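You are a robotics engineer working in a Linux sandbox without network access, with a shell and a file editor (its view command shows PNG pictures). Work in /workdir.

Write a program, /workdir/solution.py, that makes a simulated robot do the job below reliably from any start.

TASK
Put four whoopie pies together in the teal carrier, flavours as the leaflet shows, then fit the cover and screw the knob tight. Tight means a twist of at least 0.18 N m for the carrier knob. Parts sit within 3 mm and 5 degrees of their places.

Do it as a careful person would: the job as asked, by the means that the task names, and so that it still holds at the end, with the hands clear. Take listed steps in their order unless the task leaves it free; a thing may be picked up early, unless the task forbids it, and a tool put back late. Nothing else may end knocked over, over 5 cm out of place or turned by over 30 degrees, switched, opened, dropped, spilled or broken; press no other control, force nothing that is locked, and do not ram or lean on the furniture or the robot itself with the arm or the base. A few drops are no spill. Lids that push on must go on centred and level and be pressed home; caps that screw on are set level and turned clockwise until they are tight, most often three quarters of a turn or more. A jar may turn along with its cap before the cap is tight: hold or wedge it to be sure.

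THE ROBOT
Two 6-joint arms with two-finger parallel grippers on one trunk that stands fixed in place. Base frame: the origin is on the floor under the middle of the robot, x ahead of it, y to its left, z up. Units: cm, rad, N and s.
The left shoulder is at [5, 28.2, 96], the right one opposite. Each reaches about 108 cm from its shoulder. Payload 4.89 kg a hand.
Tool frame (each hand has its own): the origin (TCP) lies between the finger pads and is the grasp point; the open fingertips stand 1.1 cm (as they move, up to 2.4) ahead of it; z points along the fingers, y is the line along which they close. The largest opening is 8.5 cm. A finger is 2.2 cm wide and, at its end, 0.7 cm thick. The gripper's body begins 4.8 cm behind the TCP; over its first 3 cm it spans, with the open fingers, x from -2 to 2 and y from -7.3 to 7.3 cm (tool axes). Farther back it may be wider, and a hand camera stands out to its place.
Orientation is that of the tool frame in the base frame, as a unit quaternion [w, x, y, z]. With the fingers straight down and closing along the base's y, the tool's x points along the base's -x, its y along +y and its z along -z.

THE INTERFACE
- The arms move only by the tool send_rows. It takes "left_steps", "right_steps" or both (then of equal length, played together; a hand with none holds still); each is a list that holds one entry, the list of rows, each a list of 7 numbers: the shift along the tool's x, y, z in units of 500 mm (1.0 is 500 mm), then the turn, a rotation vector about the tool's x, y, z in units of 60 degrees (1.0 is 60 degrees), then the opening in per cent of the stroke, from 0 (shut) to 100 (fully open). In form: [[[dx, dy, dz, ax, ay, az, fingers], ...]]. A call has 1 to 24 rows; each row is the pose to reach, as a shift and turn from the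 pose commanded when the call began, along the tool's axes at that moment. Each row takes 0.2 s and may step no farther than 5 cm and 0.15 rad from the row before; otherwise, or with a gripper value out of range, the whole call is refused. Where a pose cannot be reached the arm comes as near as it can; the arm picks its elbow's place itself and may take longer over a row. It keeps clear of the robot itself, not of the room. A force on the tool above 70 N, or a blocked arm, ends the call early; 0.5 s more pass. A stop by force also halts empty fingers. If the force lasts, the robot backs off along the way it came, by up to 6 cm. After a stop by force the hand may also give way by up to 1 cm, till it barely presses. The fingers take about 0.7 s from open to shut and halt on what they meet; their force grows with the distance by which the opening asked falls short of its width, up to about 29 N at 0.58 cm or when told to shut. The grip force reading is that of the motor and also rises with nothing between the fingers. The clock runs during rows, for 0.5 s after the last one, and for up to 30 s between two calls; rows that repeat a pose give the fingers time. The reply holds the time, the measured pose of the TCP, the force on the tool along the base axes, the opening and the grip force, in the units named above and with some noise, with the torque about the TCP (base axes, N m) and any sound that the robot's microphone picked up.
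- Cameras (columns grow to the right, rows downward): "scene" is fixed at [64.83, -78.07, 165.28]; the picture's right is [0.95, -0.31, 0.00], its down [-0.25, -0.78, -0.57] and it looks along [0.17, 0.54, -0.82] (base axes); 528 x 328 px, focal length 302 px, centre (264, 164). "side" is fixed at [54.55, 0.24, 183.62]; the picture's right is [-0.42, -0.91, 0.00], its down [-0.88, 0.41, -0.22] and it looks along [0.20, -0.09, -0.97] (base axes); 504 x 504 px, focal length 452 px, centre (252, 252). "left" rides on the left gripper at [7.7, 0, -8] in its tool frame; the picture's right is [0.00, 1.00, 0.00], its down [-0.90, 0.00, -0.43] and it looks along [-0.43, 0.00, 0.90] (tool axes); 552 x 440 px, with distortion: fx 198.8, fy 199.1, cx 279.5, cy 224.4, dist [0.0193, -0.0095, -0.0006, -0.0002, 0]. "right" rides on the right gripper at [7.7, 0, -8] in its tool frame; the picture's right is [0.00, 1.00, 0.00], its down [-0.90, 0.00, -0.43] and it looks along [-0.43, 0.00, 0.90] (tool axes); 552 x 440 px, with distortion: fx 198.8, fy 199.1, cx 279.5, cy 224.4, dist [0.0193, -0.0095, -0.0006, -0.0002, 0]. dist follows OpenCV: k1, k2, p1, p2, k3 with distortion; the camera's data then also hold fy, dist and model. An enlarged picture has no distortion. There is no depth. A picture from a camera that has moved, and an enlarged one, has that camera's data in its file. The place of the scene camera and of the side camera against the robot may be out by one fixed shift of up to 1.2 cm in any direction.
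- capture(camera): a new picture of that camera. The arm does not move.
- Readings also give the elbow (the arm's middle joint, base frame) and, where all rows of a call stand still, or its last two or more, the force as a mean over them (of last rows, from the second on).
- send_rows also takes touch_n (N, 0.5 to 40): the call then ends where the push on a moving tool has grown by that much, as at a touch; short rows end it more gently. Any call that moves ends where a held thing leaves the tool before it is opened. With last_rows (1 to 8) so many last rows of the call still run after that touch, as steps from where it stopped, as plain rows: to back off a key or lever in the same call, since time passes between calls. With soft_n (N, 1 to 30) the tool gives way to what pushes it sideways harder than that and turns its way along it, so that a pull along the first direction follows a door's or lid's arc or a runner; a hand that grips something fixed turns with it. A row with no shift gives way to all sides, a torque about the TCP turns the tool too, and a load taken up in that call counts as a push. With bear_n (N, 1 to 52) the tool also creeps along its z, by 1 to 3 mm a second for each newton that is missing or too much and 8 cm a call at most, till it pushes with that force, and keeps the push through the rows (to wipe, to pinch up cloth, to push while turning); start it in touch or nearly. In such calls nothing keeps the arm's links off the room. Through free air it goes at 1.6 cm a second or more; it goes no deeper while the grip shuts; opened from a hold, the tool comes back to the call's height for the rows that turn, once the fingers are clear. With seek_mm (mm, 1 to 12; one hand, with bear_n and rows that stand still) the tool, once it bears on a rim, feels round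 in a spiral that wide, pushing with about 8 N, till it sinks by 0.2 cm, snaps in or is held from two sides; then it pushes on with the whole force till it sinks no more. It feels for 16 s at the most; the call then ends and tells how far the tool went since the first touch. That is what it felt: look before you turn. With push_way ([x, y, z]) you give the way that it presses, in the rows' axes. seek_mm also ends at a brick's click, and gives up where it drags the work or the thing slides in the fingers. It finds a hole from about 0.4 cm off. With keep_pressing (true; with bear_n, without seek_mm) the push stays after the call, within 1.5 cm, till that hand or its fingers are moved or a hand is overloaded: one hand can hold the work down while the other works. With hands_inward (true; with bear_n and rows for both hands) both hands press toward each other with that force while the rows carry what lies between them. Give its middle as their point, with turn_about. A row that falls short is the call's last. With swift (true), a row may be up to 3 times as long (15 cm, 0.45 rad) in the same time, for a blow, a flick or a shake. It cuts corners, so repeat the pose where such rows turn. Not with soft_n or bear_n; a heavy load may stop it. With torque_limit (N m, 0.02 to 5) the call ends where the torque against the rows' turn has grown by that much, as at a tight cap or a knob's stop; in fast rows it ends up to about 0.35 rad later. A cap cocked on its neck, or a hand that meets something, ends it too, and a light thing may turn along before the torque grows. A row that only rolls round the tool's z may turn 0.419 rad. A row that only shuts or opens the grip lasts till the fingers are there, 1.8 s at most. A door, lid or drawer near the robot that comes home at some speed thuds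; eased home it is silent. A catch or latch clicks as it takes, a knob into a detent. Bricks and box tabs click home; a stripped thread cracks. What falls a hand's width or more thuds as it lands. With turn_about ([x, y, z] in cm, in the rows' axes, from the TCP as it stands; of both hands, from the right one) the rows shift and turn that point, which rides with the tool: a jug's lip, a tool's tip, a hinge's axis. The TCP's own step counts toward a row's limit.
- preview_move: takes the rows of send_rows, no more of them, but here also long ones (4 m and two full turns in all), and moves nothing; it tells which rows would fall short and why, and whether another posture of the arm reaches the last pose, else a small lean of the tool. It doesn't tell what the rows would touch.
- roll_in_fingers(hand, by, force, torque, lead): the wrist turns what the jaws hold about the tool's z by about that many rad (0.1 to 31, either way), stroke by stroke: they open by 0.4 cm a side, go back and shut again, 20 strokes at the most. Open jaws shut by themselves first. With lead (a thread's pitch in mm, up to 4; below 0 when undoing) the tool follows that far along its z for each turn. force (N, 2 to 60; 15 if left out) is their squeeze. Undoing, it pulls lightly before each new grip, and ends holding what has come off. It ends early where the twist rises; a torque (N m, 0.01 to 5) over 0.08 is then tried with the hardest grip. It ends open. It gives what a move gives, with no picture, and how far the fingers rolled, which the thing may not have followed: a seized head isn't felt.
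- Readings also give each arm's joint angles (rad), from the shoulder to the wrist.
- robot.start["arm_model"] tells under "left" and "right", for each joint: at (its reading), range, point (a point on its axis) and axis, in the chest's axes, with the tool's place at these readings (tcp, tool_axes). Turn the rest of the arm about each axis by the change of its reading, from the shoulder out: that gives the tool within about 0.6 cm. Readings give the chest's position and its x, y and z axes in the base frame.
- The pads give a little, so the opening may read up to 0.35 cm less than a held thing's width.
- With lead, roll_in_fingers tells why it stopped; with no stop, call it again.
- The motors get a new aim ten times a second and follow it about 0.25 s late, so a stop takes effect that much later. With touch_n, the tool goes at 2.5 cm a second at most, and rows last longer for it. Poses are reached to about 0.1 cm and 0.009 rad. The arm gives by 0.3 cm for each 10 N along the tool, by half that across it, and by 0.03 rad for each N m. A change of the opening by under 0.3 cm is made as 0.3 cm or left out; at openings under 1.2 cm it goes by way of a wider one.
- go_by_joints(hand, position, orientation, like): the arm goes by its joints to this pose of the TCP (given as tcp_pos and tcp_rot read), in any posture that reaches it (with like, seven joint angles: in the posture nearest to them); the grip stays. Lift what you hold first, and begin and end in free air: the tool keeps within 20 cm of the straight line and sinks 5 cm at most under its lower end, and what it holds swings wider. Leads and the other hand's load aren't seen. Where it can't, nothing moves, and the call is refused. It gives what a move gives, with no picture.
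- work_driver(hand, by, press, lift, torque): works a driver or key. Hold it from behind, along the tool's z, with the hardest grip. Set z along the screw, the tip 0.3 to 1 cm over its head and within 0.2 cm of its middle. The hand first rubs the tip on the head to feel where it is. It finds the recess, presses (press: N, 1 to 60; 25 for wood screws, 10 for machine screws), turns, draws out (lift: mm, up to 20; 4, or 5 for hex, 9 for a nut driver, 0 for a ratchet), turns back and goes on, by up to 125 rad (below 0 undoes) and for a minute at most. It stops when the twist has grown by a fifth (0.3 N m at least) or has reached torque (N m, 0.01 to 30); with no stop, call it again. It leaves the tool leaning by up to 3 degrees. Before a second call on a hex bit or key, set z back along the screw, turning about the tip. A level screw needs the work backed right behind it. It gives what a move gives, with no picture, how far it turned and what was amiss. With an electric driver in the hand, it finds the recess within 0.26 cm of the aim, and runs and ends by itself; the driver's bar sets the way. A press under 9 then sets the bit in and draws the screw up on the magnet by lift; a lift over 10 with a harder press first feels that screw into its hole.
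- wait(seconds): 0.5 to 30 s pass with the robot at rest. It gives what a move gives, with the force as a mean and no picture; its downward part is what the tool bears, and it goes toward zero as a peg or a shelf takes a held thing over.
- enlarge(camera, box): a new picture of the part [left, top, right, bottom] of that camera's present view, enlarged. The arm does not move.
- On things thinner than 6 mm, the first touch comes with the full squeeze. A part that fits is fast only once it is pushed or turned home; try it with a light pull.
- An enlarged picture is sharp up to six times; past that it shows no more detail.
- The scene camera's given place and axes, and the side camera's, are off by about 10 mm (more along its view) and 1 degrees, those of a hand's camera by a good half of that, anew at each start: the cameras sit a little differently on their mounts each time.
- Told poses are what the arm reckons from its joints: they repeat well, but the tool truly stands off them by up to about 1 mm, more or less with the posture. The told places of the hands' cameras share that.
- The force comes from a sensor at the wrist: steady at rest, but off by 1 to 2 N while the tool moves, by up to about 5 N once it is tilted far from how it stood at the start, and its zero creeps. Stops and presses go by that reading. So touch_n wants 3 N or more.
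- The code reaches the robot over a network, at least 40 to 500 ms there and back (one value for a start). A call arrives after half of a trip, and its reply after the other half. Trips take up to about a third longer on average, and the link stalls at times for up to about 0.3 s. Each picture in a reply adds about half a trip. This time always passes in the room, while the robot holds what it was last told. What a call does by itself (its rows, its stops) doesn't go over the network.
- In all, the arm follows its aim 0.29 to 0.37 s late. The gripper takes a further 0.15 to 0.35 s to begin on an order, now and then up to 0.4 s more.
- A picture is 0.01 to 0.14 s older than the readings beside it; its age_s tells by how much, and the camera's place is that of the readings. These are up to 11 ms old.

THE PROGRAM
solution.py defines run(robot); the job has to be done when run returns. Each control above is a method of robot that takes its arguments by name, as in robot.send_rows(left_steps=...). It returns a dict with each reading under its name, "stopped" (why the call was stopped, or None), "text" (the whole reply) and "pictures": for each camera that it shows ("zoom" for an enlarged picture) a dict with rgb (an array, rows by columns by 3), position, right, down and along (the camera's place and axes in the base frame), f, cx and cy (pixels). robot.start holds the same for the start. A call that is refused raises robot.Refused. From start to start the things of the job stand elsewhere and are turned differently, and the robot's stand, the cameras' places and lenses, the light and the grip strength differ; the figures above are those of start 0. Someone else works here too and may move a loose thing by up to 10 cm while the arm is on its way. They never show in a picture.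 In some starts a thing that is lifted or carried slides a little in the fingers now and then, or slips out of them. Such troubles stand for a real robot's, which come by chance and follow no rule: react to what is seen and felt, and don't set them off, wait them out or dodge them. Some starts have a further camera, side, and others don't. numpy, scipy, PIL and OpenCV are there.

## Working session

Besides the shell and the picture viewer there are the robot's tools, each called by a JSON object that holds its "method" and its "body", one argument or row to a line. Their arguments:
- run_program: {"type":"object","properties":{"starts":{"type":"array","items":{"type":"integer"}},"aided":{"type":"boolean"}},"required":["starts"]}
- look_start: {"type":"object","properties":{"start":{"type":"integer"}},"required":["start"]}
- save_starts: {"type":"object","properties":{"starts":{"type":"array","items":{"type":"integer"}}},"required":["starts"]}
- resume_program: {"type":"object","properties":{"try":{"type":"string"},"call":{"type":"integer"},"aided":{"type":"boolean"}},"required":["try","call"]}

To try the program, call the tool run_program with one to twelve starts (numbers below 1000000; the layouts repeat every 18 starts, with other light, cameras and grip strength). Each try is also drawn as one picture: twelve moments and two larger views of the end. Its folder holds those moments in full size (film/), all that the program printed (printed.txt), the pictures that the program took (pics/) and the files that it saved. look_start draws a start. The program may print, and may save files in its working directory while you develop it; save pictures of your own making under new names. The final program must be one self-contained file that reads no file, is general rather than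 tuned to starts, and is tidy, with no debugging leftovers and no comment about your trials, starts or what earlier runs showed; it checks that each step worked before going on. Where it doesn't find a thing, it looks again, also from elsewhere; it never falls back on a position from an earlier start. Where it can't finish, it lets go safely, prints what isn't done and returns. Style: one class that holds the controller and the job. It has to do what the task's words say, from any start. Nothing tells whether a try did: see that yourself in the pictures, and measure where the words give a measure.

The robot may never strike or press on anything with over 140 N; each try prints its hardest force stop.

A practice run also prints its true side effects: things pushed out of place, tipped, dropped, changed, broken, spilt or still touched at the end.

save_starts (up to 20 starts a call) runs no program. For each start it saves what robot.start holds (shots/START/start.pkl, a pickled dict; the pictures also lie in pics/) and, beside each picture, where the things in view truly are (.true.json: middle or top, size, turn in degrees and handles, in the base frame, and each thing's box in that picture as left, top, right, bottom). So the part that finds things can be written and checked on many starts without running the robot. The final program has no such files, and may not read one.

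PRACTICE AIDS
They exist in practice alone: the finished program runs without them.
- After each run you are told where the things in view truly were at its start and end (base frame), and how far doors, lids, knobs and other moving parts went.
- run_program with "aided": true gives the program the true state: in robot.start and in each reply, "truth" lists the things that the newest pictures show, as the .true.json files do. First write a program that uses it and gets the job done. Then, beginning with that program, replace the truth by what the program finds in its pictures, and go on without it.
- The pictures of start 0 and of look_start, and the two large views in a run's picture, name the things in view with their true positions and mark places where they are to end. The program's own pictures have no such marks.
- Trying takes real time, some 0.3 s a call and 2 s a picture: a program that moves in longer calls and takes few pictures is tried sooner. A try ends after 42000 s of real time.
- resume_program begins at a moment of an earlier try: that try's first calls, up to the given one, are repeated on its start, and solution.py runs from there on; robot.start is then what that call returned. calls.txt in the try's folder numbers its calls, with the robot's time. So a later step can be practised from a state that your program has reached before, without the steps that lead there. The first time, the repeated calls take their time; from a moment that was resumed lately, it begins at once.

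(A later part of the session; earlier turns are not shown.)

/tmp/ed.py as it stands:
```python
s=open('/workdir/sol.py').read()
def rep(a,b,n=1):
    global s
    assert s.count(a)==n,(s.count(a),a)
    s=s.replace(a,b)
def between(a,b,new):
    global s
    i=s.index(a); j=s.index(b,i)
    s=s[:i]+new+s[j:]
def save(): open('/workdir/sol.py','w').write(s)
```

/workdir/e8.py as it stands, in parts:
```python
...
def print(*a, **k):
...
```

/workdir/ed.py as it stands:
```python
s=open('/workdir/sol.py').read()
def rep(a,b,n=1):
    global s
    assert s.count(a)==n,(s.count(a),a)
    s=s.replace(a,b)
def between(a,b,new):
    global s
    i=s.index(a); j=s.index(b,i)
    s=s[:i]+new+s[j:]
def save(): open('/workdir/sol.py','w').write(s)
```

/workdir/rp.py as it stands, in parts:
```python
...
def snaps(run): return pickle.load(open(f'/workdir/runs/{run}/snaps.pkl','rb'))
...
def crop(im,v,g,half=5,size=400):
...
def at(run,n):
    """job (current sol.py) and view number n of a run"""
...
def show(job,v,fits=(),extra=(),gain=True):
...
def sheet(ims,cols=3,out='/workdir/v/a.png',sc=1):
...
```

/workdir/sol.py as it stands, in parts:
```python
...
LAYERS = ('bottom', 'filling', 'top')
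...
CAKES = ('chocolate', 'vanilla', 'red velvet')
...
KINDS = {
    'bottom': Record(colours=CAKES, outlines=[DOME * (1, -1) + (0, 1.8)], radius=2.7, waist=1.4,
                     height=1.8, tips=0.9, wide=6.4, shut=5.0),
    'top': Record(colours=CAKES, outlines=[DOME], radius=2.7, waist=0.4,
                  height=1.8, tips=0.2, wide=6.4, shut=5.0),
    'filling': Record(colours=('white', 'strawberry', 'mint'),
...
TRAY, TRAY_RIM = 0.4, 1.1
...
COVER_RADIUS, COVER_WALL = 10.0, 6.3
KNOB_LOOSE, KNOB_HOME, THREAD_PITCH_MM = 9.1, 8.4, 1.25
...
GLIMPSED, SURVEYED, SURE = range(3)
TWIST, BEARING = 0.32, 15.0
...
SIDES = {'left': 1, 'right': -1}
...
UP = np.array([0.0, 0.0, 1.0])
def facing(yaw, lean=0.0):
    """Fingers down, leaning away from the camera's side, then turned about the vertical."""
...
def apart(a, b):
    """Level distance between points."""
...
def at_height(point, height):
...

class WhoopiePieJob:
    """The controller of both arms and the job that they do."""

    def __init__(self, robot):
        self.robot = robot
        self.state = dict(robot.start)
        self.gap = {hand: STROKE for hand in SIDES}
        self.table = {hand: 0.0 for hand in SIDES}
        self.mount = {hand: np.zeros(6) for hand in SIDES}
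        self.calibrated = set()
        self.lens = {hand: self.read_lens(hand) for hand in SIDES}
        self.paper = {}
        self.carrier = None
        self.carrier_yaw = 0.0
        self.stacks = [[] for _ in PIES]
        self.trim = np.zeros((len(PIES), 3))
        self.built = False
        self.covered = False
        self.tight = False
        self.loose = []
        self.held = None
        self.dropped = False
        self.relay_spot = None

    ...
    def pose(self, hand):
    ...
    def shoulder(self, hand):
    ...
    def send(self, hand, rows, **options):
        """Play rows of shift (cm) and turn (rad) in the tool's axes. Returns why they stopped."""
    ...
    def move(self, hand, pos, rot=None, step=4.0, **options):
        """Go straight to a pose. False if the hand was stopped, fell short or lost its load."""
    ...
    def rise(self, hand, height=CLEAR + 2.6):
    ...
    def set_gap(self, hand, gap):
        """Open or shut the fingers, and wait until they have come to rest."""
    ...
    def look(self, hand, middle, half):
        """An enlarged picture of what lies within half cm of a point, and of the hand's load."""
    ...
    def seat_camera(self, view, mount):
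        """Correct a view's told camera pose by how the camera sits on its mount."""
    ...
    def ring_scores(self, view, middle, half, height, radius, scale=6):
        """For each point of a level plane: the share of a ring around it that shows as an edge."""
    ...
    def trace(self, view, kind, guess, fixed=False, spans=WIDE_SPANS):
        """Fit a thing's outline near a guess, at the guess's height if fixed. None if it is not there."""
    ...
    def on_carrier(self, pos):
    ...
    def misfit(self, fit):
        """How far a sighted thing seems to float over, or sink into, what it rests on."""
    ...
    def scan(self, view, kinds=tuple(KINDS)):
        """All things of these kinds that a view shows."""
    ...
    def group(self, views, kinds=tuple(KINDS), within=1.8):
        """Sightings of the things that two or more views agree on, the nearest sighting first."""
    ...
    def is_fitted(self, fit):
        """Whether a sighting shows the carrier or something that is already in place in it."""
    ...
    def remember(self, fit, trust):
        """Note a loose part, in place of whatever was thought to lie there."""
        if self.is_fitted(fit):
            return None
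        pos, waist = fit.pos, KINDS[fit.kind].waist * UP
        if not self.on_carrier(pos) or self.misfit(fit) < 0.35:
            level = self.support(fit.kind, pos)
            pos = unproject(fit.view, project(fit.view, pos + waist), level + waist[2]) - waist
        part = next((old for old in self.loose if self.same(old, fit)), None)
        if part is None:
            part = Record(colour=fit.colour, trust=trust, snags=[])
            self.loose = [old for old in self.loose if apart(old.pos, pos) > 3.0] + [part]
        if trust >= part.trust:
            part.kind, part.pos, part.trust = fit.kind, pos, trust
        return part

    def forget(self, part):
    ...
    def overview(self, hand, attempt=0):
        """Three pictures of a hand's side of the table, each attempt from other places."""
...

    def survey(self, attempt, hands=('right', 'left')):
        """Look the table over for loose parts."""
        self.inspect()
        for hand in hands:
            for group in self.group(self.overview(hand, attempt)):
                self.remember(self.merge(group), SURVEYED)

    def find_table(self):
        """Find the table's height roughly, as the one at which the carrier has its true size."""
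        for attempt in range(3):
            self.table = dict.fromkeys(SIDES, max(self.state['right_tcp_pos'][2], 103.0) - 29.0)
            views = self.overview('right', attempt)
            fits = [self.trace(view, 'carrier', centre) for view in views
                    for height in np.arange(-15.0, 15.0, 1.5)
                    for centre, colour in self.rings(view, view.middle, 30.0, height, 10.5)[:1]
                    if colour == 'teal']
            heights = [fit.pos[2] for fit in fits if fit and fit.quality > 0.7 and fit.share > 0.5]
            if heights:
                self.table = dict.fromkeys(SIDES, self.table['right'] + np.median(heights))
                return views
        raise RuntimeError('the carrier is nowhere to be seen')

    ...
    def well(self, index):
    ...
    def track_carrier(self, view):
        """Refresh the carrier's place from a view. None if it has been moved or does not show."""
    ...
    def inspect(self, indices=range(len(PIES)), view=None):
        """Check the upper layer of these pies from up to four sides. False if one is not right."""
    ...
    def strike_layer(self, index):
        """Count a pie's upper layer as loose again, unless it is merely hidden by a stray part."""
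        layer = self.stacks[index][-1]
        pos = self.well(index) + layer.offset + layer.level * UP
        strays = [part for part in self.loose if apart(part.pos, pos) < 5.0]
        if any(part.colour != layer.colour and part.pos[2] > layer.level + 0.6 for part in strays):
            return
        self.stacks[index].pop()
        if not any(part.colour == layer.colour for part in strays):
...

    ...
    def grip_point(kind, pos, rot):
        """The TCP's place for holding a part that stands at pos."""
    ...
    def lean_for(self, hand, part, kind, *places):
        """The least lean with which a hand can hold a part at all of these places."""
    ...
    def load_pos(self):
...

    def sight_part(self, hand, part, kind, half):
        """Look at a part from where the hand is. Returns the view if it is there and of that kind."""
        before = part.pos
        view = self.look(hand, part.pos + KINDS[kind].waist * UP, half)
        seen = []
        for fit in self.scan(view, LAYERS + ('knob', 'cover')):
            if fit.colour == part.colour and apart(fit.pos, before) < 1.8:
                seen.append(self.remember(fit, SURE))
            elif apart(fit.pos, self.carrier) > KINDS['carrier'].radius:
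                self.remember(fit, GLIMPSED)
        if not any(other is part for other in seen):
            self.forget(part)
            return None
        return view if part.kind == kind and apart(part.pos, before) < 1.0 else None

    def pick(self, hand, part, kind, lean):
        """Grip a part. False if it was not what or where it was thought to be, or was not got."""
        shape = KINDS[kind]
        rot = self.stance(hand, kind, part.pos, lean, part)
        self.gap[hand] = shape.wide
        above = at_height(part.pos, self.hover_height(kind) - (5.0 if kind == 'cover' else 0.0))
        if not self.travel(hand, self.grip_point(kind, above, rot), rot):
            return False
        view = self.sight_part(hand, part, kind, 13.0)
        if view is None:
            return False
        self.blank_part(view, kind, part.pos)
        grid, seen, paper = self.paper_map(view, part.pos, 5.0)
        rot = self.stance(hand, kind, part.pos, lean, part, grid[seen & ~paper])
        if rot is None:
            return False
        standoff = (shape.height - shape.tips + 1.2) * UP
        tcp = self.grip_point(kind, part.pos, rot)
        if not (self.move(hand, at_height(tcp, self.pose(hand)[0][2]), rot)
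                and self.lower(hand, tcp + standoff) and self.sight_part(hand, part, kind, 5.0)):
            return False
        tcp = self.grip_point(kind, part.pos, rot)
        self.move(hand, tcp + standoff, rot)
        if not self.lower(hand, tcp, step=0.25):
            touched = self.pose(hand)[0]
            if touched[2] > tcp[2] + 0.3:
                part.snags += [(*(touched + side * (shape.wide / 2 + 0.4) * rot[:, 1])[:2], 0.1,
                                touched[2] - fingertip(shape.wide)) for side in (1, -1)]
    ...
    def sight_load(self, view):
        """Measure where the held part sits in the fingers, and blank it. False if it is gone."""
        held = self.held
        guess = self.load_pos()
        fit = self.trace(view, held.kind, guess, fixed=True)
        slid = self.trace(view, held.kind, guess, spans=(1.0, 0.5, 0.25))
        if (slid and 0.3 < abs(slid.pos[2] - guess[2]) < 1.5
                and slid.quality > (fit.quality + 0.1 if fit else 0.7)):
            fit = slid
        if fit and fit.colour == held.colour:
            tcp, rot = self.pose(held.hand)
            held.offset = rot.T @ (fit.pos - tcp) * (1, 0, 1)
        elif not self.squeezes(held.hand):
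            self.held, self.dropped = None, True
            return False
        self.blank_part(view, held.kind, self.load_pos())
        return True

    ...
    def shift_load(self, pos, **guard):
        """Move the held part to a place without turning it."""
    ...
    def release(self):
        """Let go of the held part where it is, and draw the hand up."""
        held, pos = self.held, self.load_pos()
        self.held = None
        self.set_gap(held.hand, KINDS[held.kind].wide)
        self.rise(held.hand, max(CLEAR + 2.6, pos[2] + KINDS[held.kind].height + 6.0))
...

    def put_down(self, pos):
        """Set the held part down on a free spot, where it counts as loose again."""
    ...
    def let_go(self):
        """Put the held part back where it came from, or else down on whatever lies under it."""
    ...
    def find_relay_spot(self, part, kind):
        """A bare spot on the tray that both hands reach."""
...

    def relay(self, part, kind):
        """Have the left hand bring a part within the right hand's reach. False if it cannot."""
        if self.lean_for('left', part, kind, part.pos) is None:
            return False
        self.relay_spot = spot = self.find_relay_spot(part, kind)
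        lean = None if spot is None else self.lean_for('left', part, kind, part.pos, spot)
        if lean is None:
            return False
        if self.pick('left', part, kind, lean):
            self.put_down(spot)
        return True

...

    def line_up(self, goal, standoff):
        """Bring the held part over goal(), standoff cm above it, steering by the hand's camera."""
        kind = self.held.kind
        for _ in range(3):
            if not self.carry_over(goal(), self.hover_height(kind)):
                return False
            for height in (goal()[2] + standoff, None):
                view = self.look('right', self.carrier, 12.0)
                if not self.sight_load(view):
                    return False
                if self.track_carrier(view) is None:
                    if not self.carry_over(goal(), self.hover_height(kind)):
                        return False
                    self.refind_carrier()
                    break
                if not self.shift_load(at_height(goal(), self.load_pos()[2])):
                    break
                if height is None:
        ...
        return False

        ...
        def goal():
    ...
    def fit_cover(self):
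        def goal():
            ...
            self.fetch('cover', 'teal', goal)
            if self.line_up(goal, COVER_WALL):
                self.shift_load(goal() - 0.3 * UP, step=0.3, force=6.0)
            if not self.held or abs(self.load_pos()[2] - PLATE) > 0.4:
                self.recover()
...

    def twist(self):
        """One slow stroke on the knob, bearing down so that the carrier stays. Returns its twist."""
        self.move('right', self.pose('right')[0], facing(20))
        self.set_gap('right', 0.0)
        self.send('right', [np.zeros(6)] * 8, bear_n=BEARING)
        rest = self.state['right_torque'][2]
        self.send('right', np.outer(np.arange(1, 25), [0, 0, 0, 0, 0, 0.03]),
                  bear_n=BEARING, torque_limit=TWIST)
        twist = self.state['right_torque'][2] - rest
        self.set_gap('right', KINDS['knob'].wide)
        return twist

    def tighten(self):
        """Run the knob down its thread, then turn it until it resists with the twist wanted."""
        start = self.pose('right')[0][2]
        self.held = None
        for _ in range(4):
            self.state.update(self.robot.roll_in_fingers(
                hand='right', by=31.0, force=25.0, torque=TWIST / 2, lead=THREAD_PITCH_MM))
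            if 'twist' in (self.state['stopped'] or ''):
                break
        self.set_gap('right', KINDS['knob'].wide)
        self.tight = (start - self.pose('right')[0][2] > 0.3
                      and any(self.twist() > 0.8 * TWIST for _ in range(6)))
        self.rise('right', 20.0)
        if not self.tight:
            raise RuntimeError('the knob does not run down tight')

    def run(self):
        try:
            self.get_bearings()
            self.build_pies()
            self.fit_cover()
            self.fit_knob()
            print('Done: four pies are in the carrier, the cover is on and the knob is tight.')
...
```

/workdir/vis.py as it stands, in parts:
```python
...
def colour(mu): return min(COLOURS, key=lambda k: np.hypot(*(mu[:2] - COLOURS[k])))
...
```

```bash
cd /workdir && cat > q.py <<'EOF'
exec(open('/workdir/ed.py').read())

# knob
between("    def twist(self):", "    def run(self):", '''    def twist(self):
        """Turn the knob on in small steps, bearing down to hold the carrier. Returns the twist met."""
        self.move('right', self.pose('right')[0], facing(20))
        idle, twist = self.state['right_torque'][2], 0.0
        self.set_gap('right', 0.0)
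        for _ in range(12):
            self.send('right', np.outer([1, 2, 3, 3, 3], [0, 0, 0, 0, 0, 0.02]), bear_n=BEARING)
            twist = max(twist, self.state['right_torque'][2] - idle)
            if twist > TWIST:
                break
        self.set_gap('right', KINDS['knob'].wide)
        return twist

    def tighten(self):
        """Run the knob down its thread, then turn it until it resists with the twist wanted."""
        held, pos = self.held, self.load_pos()
        self.held = None
        if held.lean:
            self.set_gap('right', KINDS['knob'].wide)
            self.move('right', self.grip_point('knob', pos, facing(0)), facing(0), step=1.0)
        start = self.pose('right')[0][2]
        for _ in range(4):
            self.state.update(self.robot.roll_in_fingers(
                hand='right', by=31.0, force=25.0, torque=TWIST / 2, lead=THREAD_PITCH_MM))
            if 'twist' in (self.state['stopped'] or ''):
                break
        self.set_gap('right', KINDS['knob'].wide)
        self.tight = (start - self.pose('right')[0][2] > 0.3
                      and any(self.twist() > 0.75 * TWIST for _ in range(4)))
        self.rise('right', 20.0)
        if not self.tight:
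            raise RuntimeError('the knob does not run down tight')

''')

# cover
rep("""            if self.line_up(goal, COVER_WALL):
                self.shift_load(goal() - 0.3 * UP, step=0.3, force=6.0)
""", """            if self.line_up(goal, COVER_WALL) and self.shift_load(goal() + 0.7 * UP, step=0.4):
                self.shift_load(goal() + 0.03 * UP, step=0.1)
""")

# askew parts
between("    def survey(self, attempt", "    def find_table(self):", '''    def survey(self, attempt, kind, colour):
        """Look the table over for loose parts, and harder for one of this kind and colour."""
        self.inspect()
        views = []
        for hand in ('right', 'left'):
            views += self.overview(hand, attempt)
            for fit in map(self.merge, self.group(views[-3:])):
                if fit.kind not in LAYERS or self.misfit(fit) < 0.8:
                    self.remember(fit, SURVEYED)
        if kind in LAYERS:
            self.find_askew(views, kind, colour)

    def vote(self, views, near, radius):
        """The ring of this size near a point that two views agree on best, and its score."""
        grids, scores = [], []
        for height in np.arange(0.6, 7.0, 0.3):
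            maps = [self.ring_scores(view, near, 3.0, height, radius) for view in views]
            grids.append(maps[0][0])
            scores.append(np.sort([score for _, score in maps], 0)[-2:].mean(0))
        scores = np.where(apart(grids, near) < 3.0, scores, 0.0)
        return np.reshape(grids, (-1, 3))[scores.argmax()], scores.max()

    def find_askew(self, views, kind, colour):
        """Note a part that leans or lies on something else, and so fits no outline well."""
        shape = KINDS[kind]
        found = []
        for view in views:
            for centre, seen in self.rings(view, view.middle, view.half, 2.0, shape.radius):
                if seen == colour and all(apart(centre, fit.pos) > 2.0 for fit in found):
                    centre, score = self.vote(views, centre, shape.radius)
                    found.append(Record(kind=kind, colour=colour, pos=centre - shape.waist * UP, score=score))
        found = [fit for fit in found if fit.score > 0.6 and not self.is_fitted(fit) and not any(
            part.colour == colour and apart(part.pos, fit.pos) < 2.5 for part in self.loose)]
        if found:
            pos = max(found, key=lambda fit: fit.score).pos
            self.loose.append(loose_part(kind, colour, pos, SURE, askew=True))

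''')
rep("class WhoopiePieJob:", '''def loose_part(kind, colour, pos, trust, askew=False):
    """A part that is not yet in place. Snags are spots beside it where a finger met something."""
    return Record(kind=kind, colour=colour, pos=pos, trust=trust, askew=askew, snags=[])


class WhoopiePieJob:''')
rep("""            part = Record(colour=fit.colour, trust=trust, snags=[])
            self.loose = [old for old in self.loose if apart(old.pos, pos) > 3.0] + [part]
        if trust >= part.trust:
""", """            part = loose_part(fit.kind, fit.colour, pos, trust)
            self.loose = [old for old in self.loose if old.askew or apart(old.pos, pos) > 3.0] + [part]
        elif trust >= part.trust and not part.askew:
""")
rep("self.loose.append(Record(kind=layer.kind, colour=layer.colour, pos=pos, trust=GLIMPSED, snags=[]))", "self.loose.append(loose_part(layer.kind, layer.colour, pos, GLIMPSED))")
rep("return Record(kind=held.kind, colour=held.colour, pos=pos, trust=SURE, snags=[])", "return loose_part(held.kind, held.colour, pos, SURE)")
between("    def sight_part(self, hand", "    def pick(self, hand", '''    def sight_part(self, hand, part, kind, half):
        """Look at a part from where the hand is. Returns the view if it is there and of that kind."""
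        before, waist = part.pos, KINDS[kind].waist * UP
        view = self.look(hand, before + waist, half)
        seen = []
        for fit in self.scan(view, LAYERS + ('knob', 'cover')):
            if fit.colour == part.colour and apart(fit.pos, before) < 1.8:
                seen.append(self.remember(fit, SURE))
            elif apart(fit.pos, self.carrier) > KINDS['carrier'].radius:
                self.remember(fit, GLIMPSED)
        if part.askew:
            rings = self.rings(view, before, 1.5, before[2] + waist[2], KINDS[kind].radius)
            places = [centre - waist for centre, colour in rings
                      if colour == part.colour and apart(centre, before) < 1.5]
            seen, part.pos = ([part], places[0]) if places else ([], before)
        if not any(other is part for other in seen):
            self.forget(part)
            return None
        return view if part.kind == kind and apart(part.pos, before) < 1.0 else None

''')
rep("""        tcp = self.grip_point(kind, part.pos, rot)
        self.move(hand, tcp + standoff, rot)
""", """        self.move(hand, self.grip_point(kind, part.pos, rot) + standoff, rot)
        if part.askew:
            part.pos = at_height(part.pos, max(part.pos[2] - 0.5, TRAY))
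        tcp = self.grip_point(kind, part.pos, rot)
""")
rep("self.held, self.dropped = None, True", "self.held, self.dropped = None, held")
rep("        self.dropped = False\n        self.relay_spot", "        self.dropped = None\n        self.relay_spot")
between("    def relay(self, part, kind):", "    def line_up(self", '''    def relay(self, hand, part, kind):
        """Have a hand set a part down flat and nearer to the right arm. False if it cannot."""
        if self.lean_for(hand, part, kind, part.pos) is None:
            return False
        spot = self.find_relay_spot(part, kind)
        if spot is None:
            return False
        self.relay_spot = spot
        gain = apart(part.pos, self.shoulder('right')) - apart(spot, self.shoulder('right'))
        lean = self.lean_for(hand, part, kind, part.pos, spot)
        if lean is None or gain < 2.0 and not part.askew:
            return False
        if self.pick(hand, part, kind, lean):
            self.held.source = spot
            self.put_down(spot)
        return True

    def choose(self, kind, colour):
        """The loose part to use next, strays first. The table is searched again if none is known."""
        for attempt in range(4):
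            parts = [part for part in self.loose if part.colour == colour and (
                part.kind == kind or colour in CAKES and part.trust < SURE and attempt > 0)]
            if parts:
                return min(parts, key=lambda part: (
                    part.kind != kind, not part.askew, not self.on_carrier(part.pos),
                    apart(part.pos, self.shoulder('right'))))
            if attempt < 3:
                self.survey(attempt, kind, colour)
        raise RuntimeError(f'no {colour} {kind} can be found')

    def recover(self):
        """After a step that went wrong: empty hands, held high, and a new look if a part fell."""
        self.let_go()
        for hand in SIDES:
            self.rise(hand)
        fallen, self.dropped = self.dropped, None
        if fallen:
            self.survey(0, fallen.kind, fallen.colour)

    def fetch(self, kind, colour, goal):
        """End with a part of this kind in the right hand, held so that it can be set on goal()."""
        for attempt in range(10):
            part = self.choose(kind, colour)
            needed = self.lean_for('right', part, kind, goal())
            if needed is None:
                self.loose = [other for other in self.loose if not self.on_carrier(other.pos)]
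                self.survey(attempt, kind, colour)
                continue
            lean = self.lean_for('right', part, kind, part.pos, goal())
            far = lean is None or lean > max(needed, 0 if kind == 'knob' else 8)
            helpers = ('right', 'left') if part.askew else ('left',) * (far and not self.on_carrier(part.pos))
            if not any(self.relay(hand, part, kind) for hand in helpers):
                if lean is None:
                    self.forget(part)
                elif self.pick('right', part, kind, lean):
                    return
            self.recover()
        raise RuntimeError(f'the {colour} {kind} cannot be brought to its place')

''')
save()
EOF
python3 q.py && cat > q.py <<'EOF'
from rp import *
import sol, time, re
from sol import *
V=[]
for n in range(74,80):
    j,v=at('020_start33',n); v.half=38; V.append(v)
for p in j.loose: p.askew=False
for kind,col in (('top','red velvet'),('filling','white'),('top','chocolate'),('filling','mint'),('top','vanilla')):
    n=len(j.loose); t=time.time(); j.find_askew(V,kind,col); print(kind,col,[p.pos.round(1) for p in j.loose[n:]],round(time.time()-t,1))
for s in (20,21,22,23,24,26,27,28,32,36,37):
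    run='020_start%d'%s
    for n,(snap,a,call,who) in snaps(run).items():
        if who=='view_carrier' and snap['built'] and not snap['held']:
            j,v=at(run,n); rim=j.track_carrier(v); out=[]
            for i in range(4):
                seat=j.well(i)+(rim.pos[2]+j.stacks[i][-1].level)*UP
                f=j.trace(v,'top',seat,fixed=True)
                out.append(f and (f.colour[:4],round(float(f.quality),2),round(float(apart(f.pos-seat,j.stacks[i][-1].offset)),2)))
            print(s,n,out)
EOF
python3 q.py
```

```text
top red velvet [array([81.3, 10.5,  1.1])] 0.9
filling white [] 5.0
top chocolate [] 1.3
filling mint [] 1.7
top vanilla [array([85.8, -9.1,  3.8])] 1.4
20 109 [('stra', 0.81, 0.03), ('whit', 0.79, 0.06), ('whit', 0.71, 0.03), ('whit', 0.71, 0.06)]
21 110 [('stra', 0.93, 0.01), ('whit', 0.95, 0.02), ('whit', 0.85, 0.03), ('whit', 0.78, 0.01)]
22 110 [('choc', 1.0, 0.02), ('vani', 0.81, 0.02), ('whit', 0.82, 0.02), ('whit', 0.69, 0.04)]
23 115 [('stra', 0.95, 0.01), ('whit', 0.85, 0.01), ('whit', 0.85, 0.02), ('whit', 0.76, 0.02)]
24 111 [('stra', 0.98, 0.87), ('choc', 0.6, 1.04), None, ('whit', 0.72, 0.52)]
26 127 [('stra', 0.76, 0.01), ('choc', 0.82, 0.02), ('whit', 0.77, 0.01), ('whit', 0.76, 0.01)]
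27 122 [('stra', 0.93, 0.01), ('choc', 0.81, 0.04), ('whit', 0.92, 0.01), ('whit', 0.7, 0.02)]
28 112 [('stra', 0.94, 0.01), ('choc', 0.84, 0.04), ('whit', 0.9, 0.01), ('whit', 0.74, 0.0)]
32 101 [('stra', 0.85, 0.01), ('whit', 0.85, 0.02), ('whit', 0.81, 0.02), ('whit', 0.95, 0.01)]
36 113 [('stra', 0.93, 0.01), ('choc', 0.74, 0.02), ('whit', 0.84, 0.02), ('whit', 0.75, 0.03)]
37 119 [('red ', 1.0, 0.01), ('vani', 0.84, 0.0), ('choc', 0.86, 0.0), ('choc', 0.75, 0.0)]
37 120 [('red ', 1.0, 0.02), ('vani', 0.85, 0.08), ('choc', 0.77, 0.04), ('choc', 0.91, 0.06)]
37 127 [('red ', 1.0, 0.01), ('vani', 0.83, 0.01), ('choc', 0.9, 0.0), ('choc', 0.75, 0.0)]
37 134 [('red ', 1.0, 0.0), ('vani', 0.83, 0.01), ('choc', 0.89, 0.0), ('choc', 0.75, 0.0)]
37 135 [('red ', 1.0, 0.03), ('vani', 0.88, 0.07), ('choc', 0.77, 0.04), ('choc', 0.92, 0.06)]
37 146 [('stra', 0.94, 0.01), ('vani', 0.74, 0.03), ('whit', 0.78, 0.01), ('whit', 0.73, 0.01)]
```

```bash
cd /workdir && python3 lg.py 020_start37 790 980 | cut -c1-330; echo; python3 lg.py 020_start28 | grep -B4 -A8 "=> False" | cut -c1-300 | tail -32; for s in 20 21 22 23 26 27 28 32 36 37; do python3 - <<EOF
import re
L=[l for l in open('runs/020_start$s/log.txt') if l.startswith('TRUTH') and 'well' in l and 'well 4' not in l and 'knob' not in l]
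import numpy as np
P=np.array([eval(re.search(r'\[.*\]',l).group(0)) for l in L]); print($s,len(L),P.mean(0).round(2),'max',np.linalg.norm(P,axis=1).max().round(2))
EOF
done
```

```text
 recover t 793.80
 pick R <top choc [66.22,15.77,0.43] S> top 0 t 793.80 | sp R <top choc [66.26,15.84,0.4] S> top 13 = v111 | sp R <top choc [66.29,15.86,0.4] S> top 5 = v112 | sl v113 = True [-0.04,0.0,2.18] 5.08 0.20 | => True [-0.04,0.0,2.18] 5.08 0.20 yaw0 lean-0 | sl v114 = True [-0.03,0.0,2.18] 5.08 0.90 | sl v115 = True [-0.02,0.0,2.18] 5
 rel <top choc [81.15,-2.99,4.5] S>
 inspect [3] t 837 | ml v116 3 = [-0.01,0.12] | => True
inspect t 837 | ml v117 0 = [-0.03,0.1] | ml v117 1 = [0.01,0.11] | ml v117 2 = [-0.03,0.07] | ml v117 3 = [-0.04,0.14] | ml v118 0 = [-0.05,0.09] | => True
fit_cover t 843.60
 survey 0 t 843.60
  inspect t 843.60 | ml v119 0 = [-0.03,0.1] | ml v119 1 = [0.01,0.11] | ml v119 2 = [-0.03,0.08] | ml v119 3 = [-0.04,0.14] | ml v120 0 = [-0.04,0.09] | => True
 survey -> = None <white U knob [84.95,30.52,0.4]> {'R': np.float32(0.17279726),'L': np.float32(0.15173087)} [84.91,-7.7]
 survey 1 t 869
  inspect t 869 | ml v127 0 = [-0.02,0.1] | ml v127 1 = [0.01,0.11] | ml v127 2 = [-0.03,0.08] | ml v127 3 = [-0.05,0.14] | => True
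 survey -> = None <white U knob [84.98,30.49,0.4]> {'R': np.float32(0.17279726),'L': np.float32(0.15173087)} [84.91,-7.68]
 survey 2 t 898
  inspect t 898 | ml v134 0 = [-0.03,0.1] | ml v134 1 = [-0.0,0.11] | ml v134 2 = [-0.03,0.08] | ml v134 3 = [-0.05,0.14] | ml v135 0 = [-0.05,0.09] | => True
 survey -> = None <white U knob [84.89,30.53,0.4]>
   <teal U cover [80.79,-45.97,0.4]> {'R': np.float32(0.17279726),'L': np.float32(0.15173087)} [84.92,-7.69]
 pick R <teal U cover [80.79,-45.97,0.4]> cover 0 t 932.30 | sp R <teal S cover [80.78,-46.05,0.4]> cover 13 = v142 | sp R <teal S cover [80.78,-46.02,0.4]> cover 5 = v143 | => True [-0.02,-0.0,8.93] 3.76 34.80 yaw0 lean-0 | sl v144 = True [0.06,0.0,8.92] 3.76 35.60 | sl v145 = True [0.02,0.0,8.92] 3.76 35.40
      ! call 565 t 972 stopped in row 24 (R hand): the force on the tool changed by as much as was asked; the  [84.81,-7.60,83.60] gap 3.76 35.10 F [1.20,-1.40,0.70] T [-0.09,0.02,0.04]
      ~ move R [84.84,-7.65,9.22] None False calls 1 off [-0.03,0.05,0.32] yaw-5 lean0 lower | rel <cover teal [84.84,-7.64,0.62] S>
 cover_is_on -> = True
fit_knob t 978.40
 find_relay_spot -> <white U knob [84.89,30.53,0.4]> knob = [66.28,15.74,0.4]

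 pick R <vanilla U top [83.08,5.36,0.4]> top 4 t 532.50 | sp R <vanilla S top [83.25,5.37,0.4]> top 13 = v76 | sp R <vanilla S top [83.32,5.4,0.4]> top 5 = v77 | sl v78 = True [0.12,-0.0,2.29] 5.03 0.40 | => True [0.12,-0.0,2.29] 5.03 0.40 yaw-0 lean4 | sl v79 = True [0.15,-0.0,2.29] 5.03 1.50 | sl 
 rel <top vanilla [84.52,-12.9,4.5] S>
 inspect [1] t 569 | ml v81 1 = [-0.07,-0.08] | => True
add_layer 2 t 569
 pick R <choc U top [77.07,15.98,0.4]> top 4 t 569 | sp R <choc S top [77.26,16.01,0.4]> top 13 = v82 | => False
 recover t 573.30
 pick R <choc S top [77.26,16.01,0.4]> top 8 t 574.90 | sp R <choc S top [77.26,15.99,0.4]> top 13 = v83 | sp R <choc S top [77.3,15.98,0.4]> top 5 = v84 | => True [0.16,0.0,2.41] 4.88 1.70 yaw-0 lean8 | sl v85 = True [0.11,-0.0,2.42] 4.88 1.70 | sl v86 = True [0.12,0.0,2.82] 4.88 1.30 | rel <top ch
 inspect [2] t 610.90 | ml v87 2 = [-0.1,0.07] | ml v88 2 = [-0.13,0.12] | ml v89 2 = [-0.13,0.08] | ml v90 2 = [-0.13,0.13] | => False
add_layer 2 t 623.20
 pick R <top choc [83.2,-21.12,4.5] G> top 0 t 623.20 | sp R <top choc [83.19,-21.16,4.5] S> top 13 = v91 | sp R <top choc [83.22,-21.16,4.5] S> top 5 = v92 | => True [-0.01,0.0,2.32] 5.03 1.70 yaw-40 lean-0 | sl v93 = True [-0.04,0.0,2.32] 5.03 1.50 | sl v94 = True [-0.01,0.0,2.32] 5.03 1.40 | sl v
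      ~ move R [83.44,-21.42,6.85] None True calls 4 off [0.0,0.02,0.04] yaw-35 lean-0 lower | rel <top choc [83.44,-21.4,4.13] S>
 inspect [2] t 662.60 | ml v96 2 = [0.13,-0.17] | ml v97 2 = [0.11,-0.13] | => True
add_layer 3 t 666.40
 find_relay_spot -> <choc U top [71.09,26.62,0.4]> top = [66.82,10.21,0.4]
 pick L <choc U top [71.09,26.62,0.4]> top 0 t 672.20 | sp L <choc S top [71.1,26.55,0.4]> top 13 = v99 | sp L <choc S top [71.14,26.57,0.4]> top 5 = v100 | => True [-0.03,0.0,2.28] 5.12 1.50 yaw-0 lean0
 put_down [66.82,10.21,0.4] t 692.70 | rel <top choc [66.85,10.23,0.46] S>
--
      ! call 456 t 790.90 stopped in row 24 (R hand): the force on the tool changed by as much as was asked; the  [79.72,-16.41,83.62] gap 3.81 44.30 F [0,-0.70,1.40] T [0.15,0.12,0.02]
      ~ move R [79.78,-16.35,9.21] None False calls 1 off [-0.06,-0.06,0.3] yaw-10 lean-0 lower | rel <cover teal [79.74,-16.47,0.6] S>
 cover_is_on -> = True
fit_knob t 797.20
 pick R <white G knob [67.16,-44.03,0.4]> knob 0 t 797.20 | sp R <white G knob [67.16,-44.03,0.4]> knob 13 = None | => False
 recover t 800.20
 find_relay_spot -> <white U knob [87.71,21.94,0.4]> knob = [66.82,10.21,0.4]
 pick L <white U knob [87.71,21.94,0.4]> knob 0 t 804.90 | sp L <white S knob [87.65,21.95,0.4]> knob 13 = v115 | sp L <white S knob [87.69,21.96,0.4]> knob 5 = v116 | => True [0.02,-0.0,3.93] 3.28 26.40 yaw-0 lean-0
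 put_down [66.82,10.21,0.4] t 825.80 | rel <knob white [66.87,10.21,0.43] S>
 recover t 839
 pick R <knob white [66.87,10.21,0.43] S> knob 0 t 839 | sp R <knob white [66.98,10.22,0.4] S> knob 13 = v117 | sp R <knob white [67.01,10.21,0.4] S> knob 5 = v118 | => True [-0.01,0.0,3.91] 3.28 29.90 yaw0 lean0 | sl v119 = True [-0.0,-0.0,3.91] 3.28 29.50 | sl v120 = True [-0.03,-0.0,3.91] 3.28 29
      ! call 506 t 879.50 stopped in row 12 (R hand): the force on the tool changed by as much as was asked; the  [79.75,-16.40,87.13] gap 3.28 29.40 F [-0.10,-0.20,1.10] T [0.03,-0.07,0.01]
      ~ move R [79.73,-16.41,12.71] None False calls 1 off [0.02,0.01,0.31] yaw0 lean0 lower
20 12 [-0.12  0.04] max 0.35
21 12 [0.01 0.05] max 0.18
22 12 [-0.07 -0.05] max 0.2
23 12 [0.   0.03] max 0.2
26 12 [-0.08 -0.04] max 0.2
27 12 [-0.04 -0.02] max 0.19
28 12 [-0.03 -0.01] max 0.13
32 12 [-0.01  0.02] max 0.14
36 12 [-0.12  0.12] max 0.31
37 12 [-0.01  0.08] max 0.2
```

```bash
cd /workdir && cat > acc.py <<'EOF'
import sys,re,glob,numpy as np
from rp import *
A={k:[] for k in range(3)}
for d in sorted(glob.glob('runs/%s_start*'%sys.argv[1])):
    run=d[5:]; S=snaps(run); snap=S[max(S)][0]
    if not snap['built']: continue
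    E=np.full((4,3,2),np.nan)
    for l in open(d+'/log.txt'):
        m=re.match(r'TRUTH .* well ([0-3]) (\[.*\]) foot (\S+) tilt',l)
        if m and 'knob' not in l:
            z=float(m[3]); E[int(m[1]),0 if z<76.3 else 1 if z<77.8 else 2]=eval(m[2])
    if np.isnan(E).any(): print(run,'incomplete'); continue
    M=np.array([[l.offset[:2] for l in st] for st in snap['stacks']])
    print(run,'true',E.mean(0).round(2).tolist(),'true-meas',(E-M).mean(0).round(2).tolist(),'max %.2f rel %.2f'%(np.linalg.norm(E,axis=-1).max(),np.linalg.norm(np.diff(E,axis=1),axis=-1).max()))
    for k in range(3): A[k]+=list(np.c_[E[:,k],(E-M)[:,k]])
for k in A: print(k,np.mean(A[k],0).round(3),np.std(A[k],0).round(3))
EOF
python3 acc.py 020; grep TRUTH runs/020_start20/log.txt; python3 lg.py 020_start28 620 665 | cut -c200-600
```

```text
020_start20 true [[-0.02, 0.02], [-0.12, 0.02], [-0.2, 0.08]] true-meas [[0.03, 0.04], [-0.05, 0.05], [-0.05, 0.0]] max 0.35 rel 0.22
020_start21 true [[0.05, 0.02], [0.0, 0.08], [-0.02, 0.05]] true-meas [[0.04, 0.01], [-0.0, 0.02], [-0.03, 0.0]] max 0.18 rel 0.14
020_start22 true [[0.0, -0.05], [-0.08, -0.05], [-0.12, -0.05]] true-meas [[0.06, -0.03], [-0.01, -0.04], [-0.02, -0.09]] max 0.20 rel 0.10
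020_start23 true [[0.05, 0.02], [0.0, 0.02], [-0.05, 0.05]] true-meas [[0.01, 0.01], [0.01, 0.0], [-0.03, 0.0]] max 0.20 rel 0.14
020_start24 incomplete
020_start26 true [[-0.02, -0.05], [-0.1, -0.05], [-0.12, -0.02]] true-meas [[-0.04, -0.04], [-0.08, -0.03], [-0.08, -0.04]] max 0.20 rel 0.14
020_start27 true [[0.0, -0.02], [-0.02, -0.02], [-0.1, -0.03]] true-meas [[-0.0, -0.02], [-0.01, -0.01], [-0.04, -0.01]] max 0.19 rel 0.14
020_start28 true [[0.0, -0.02], [-0.02, -0.02], [-0.05, 0.02]] true-meas [[0.02, 0.03], [0.04, 0.03], [-0.01, 0.06]] max 0.13 rel 0.14
020_start32 true [[0.05, 0.0], [-0.02, 0.02], [-0.05, 0.02]] true-meas [[-0.0, -0.03], [-0.04, -0.02], [-0.03, -0.03]] max 0.14 rel 0.14
020_start36 true [[-0.05, 0.1], [-0.12, 0.1], [-0.18, 0.15]] true-meas [[-0.02, 0.04], [-0.04, 0.03], [-0.08, 0.05]] max 0.31 rel 0.14
020_start37 true [[0.0, 0.02], [0.03, 0.08], [-0.05, 0.12]] true-meas [[-0.02, 0.0], [-0.02, 0.04], [-0.02, 0.02]] max 0.20 rel 0.22
0 [0.005 0.005 0.008 0.   ] [0.054 0.065 0.048 0.05 ]
1 [-0.048  0.017 -0.019  0.007] [0.08  0.075 0.055 0.051]
2 [-0.095  0.04  -0.039 -0.004] [0.081 0.097 0.053 0.058]
TRUTH carrier [83.6, -11.5, 78.8] -7.00 mine [83.55, -11.44, 0.0] -6.55
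TRUTH chocolate cake well 2 [0.01, 0.03] foot 75.40 tilt 180
TRUTH red velvet cak well 0 [-0.07, 0.09] foot 75.40 tilt 180
TRUTH chocolate cake well 3 [-0.01, -0.03] foot 75.40 tilt 180
TRUTH vanilla cake c well 1 [-0.03, 0.01] foot 75.40 tilt 180
TRUTH marshmallow fi well 3 [-0.21, -0.03] foot 77.20 tilt 0
TRUTH marshmallow fi well 0 [-0.07, -0.01] foot 77.20 tilt 0
TRUTH mint filling well 2 [-0.09, 0.13] foot 77.20 tilt 0
TRUTH strawberry fil well 1 [-0.13, 0.01] foot 77.20 tilt 0
TRUTH carrier cover well 4 [-0.1, 0.0] foot 74.60 tilt 0
TRUTH chocolate cake well 2 [-0.19, 0.23] foot 78.50 tilt 0
TRUTH red velvet cak well 0 [-0.07, -0.11] foot 78.50 tilt 0
TRUTH chocolate cake well 3 [-0.21, 0.07] foot 78.50 tilt 0
TRUTH vanilla cake c well 1 [-0.33, 0.11] foot 78.50 tilt 0
TRUTH carrier knob well 4 [0.0, 0.0] foot 82.40 tilt 0

0 lean-0 | sl v93 = True [-0.04,0.0,2.32] 5.03 1.50 | sl v94 = True [-0.01,0.0,2.32] 5.03 1.40 | sl v95 = True [-0.01,0.0,2.77] 5 0.70
```

```bash
cd /workdir && cat > q.py <<'EOF'
from rp import *
import sol
from sol import *
ims=[]
for n in (1,2,3,121,122,123,128,129,130,136,137,138):
    j,v=at('020_start37',n); v.half=38
    if n<4: 
        j2,_=at('020_start37',121); j.table=j2.table; j.seat_camera(v,j2.mount['right'])
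    g=np.array([80.75,-46.05,.4]); out=[]
    for c,col in j.rings(v,g,3,8.2,1.9):
        f=j.trace(v,'cover',c-7.6*UP); out.append((col,c.round(1).tolist(),f and (f.colour,f.pos.round(1).tolist(),round(float(f.quality),2),round(float(f.share),2))))
    print(n,v.pos.round(0),out)
    if n in(122,123,129,130,137,138): ims.append(crop(show(j,v),v,g+7*UP,5,300))
sheet(ims,3)
EOF
python3 q.py
```

```text
1 [68. -8. 38.] []
2 [ 68. -26.  38.] [('teal', [80.7, -45.9, 8.2], ('teal', [81.1, -46.6, -0.3], 0.65, 1.0)), ('white', [80.7, -41.4, 8.2], None)]
3 [ 68. -44.  38.] [('teal', [80.7, -46.1, 8.2], ('teal', [81.0, -46.1, -0.1], 0.78, 1.0))]
121 [68. -8. 38.] []
122 [ 68. -26.  38.] [('teal', [80.7, -45.9, 8.2], ('teal', [81.2, -46.7, -0.4], 0.68, 1.0)), ('white', [80.7, -41.4, 8.2], ('white', [82.2, -43.8, -3.2], 0.81, 1.0))]
123 [ 68. -44.  38.] [('teal', [80.7, -46.1, 8.2], ('teal', [81.0, -46.1, -0.1], 0.79, 1.0))]
128 [60.  5. 33.] []
129 [ 61. -13.  33.] []
130 [ 61. -31.  33.] [('teal', [80.7, -45.9, 8.2], ('teal', [81.5, -46.6, -0.5], 0.93, 1.0)), ('white', [81.9, -42.3, 8.2], None)]
136 [ 78. -17.  34.] []
137 [ 78. -35.  34.] [('teal', [80.9, -45.9, 8.2], ('teal', [80.8, -45.9, 0.7], 0.77, 1.0))]
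138 [ 78. -53.  34.] [('teal', [80.7, -46.1, 8.2], ('teal', [80.9, -45.8, -0.3], 0.98, 1.0))]
```

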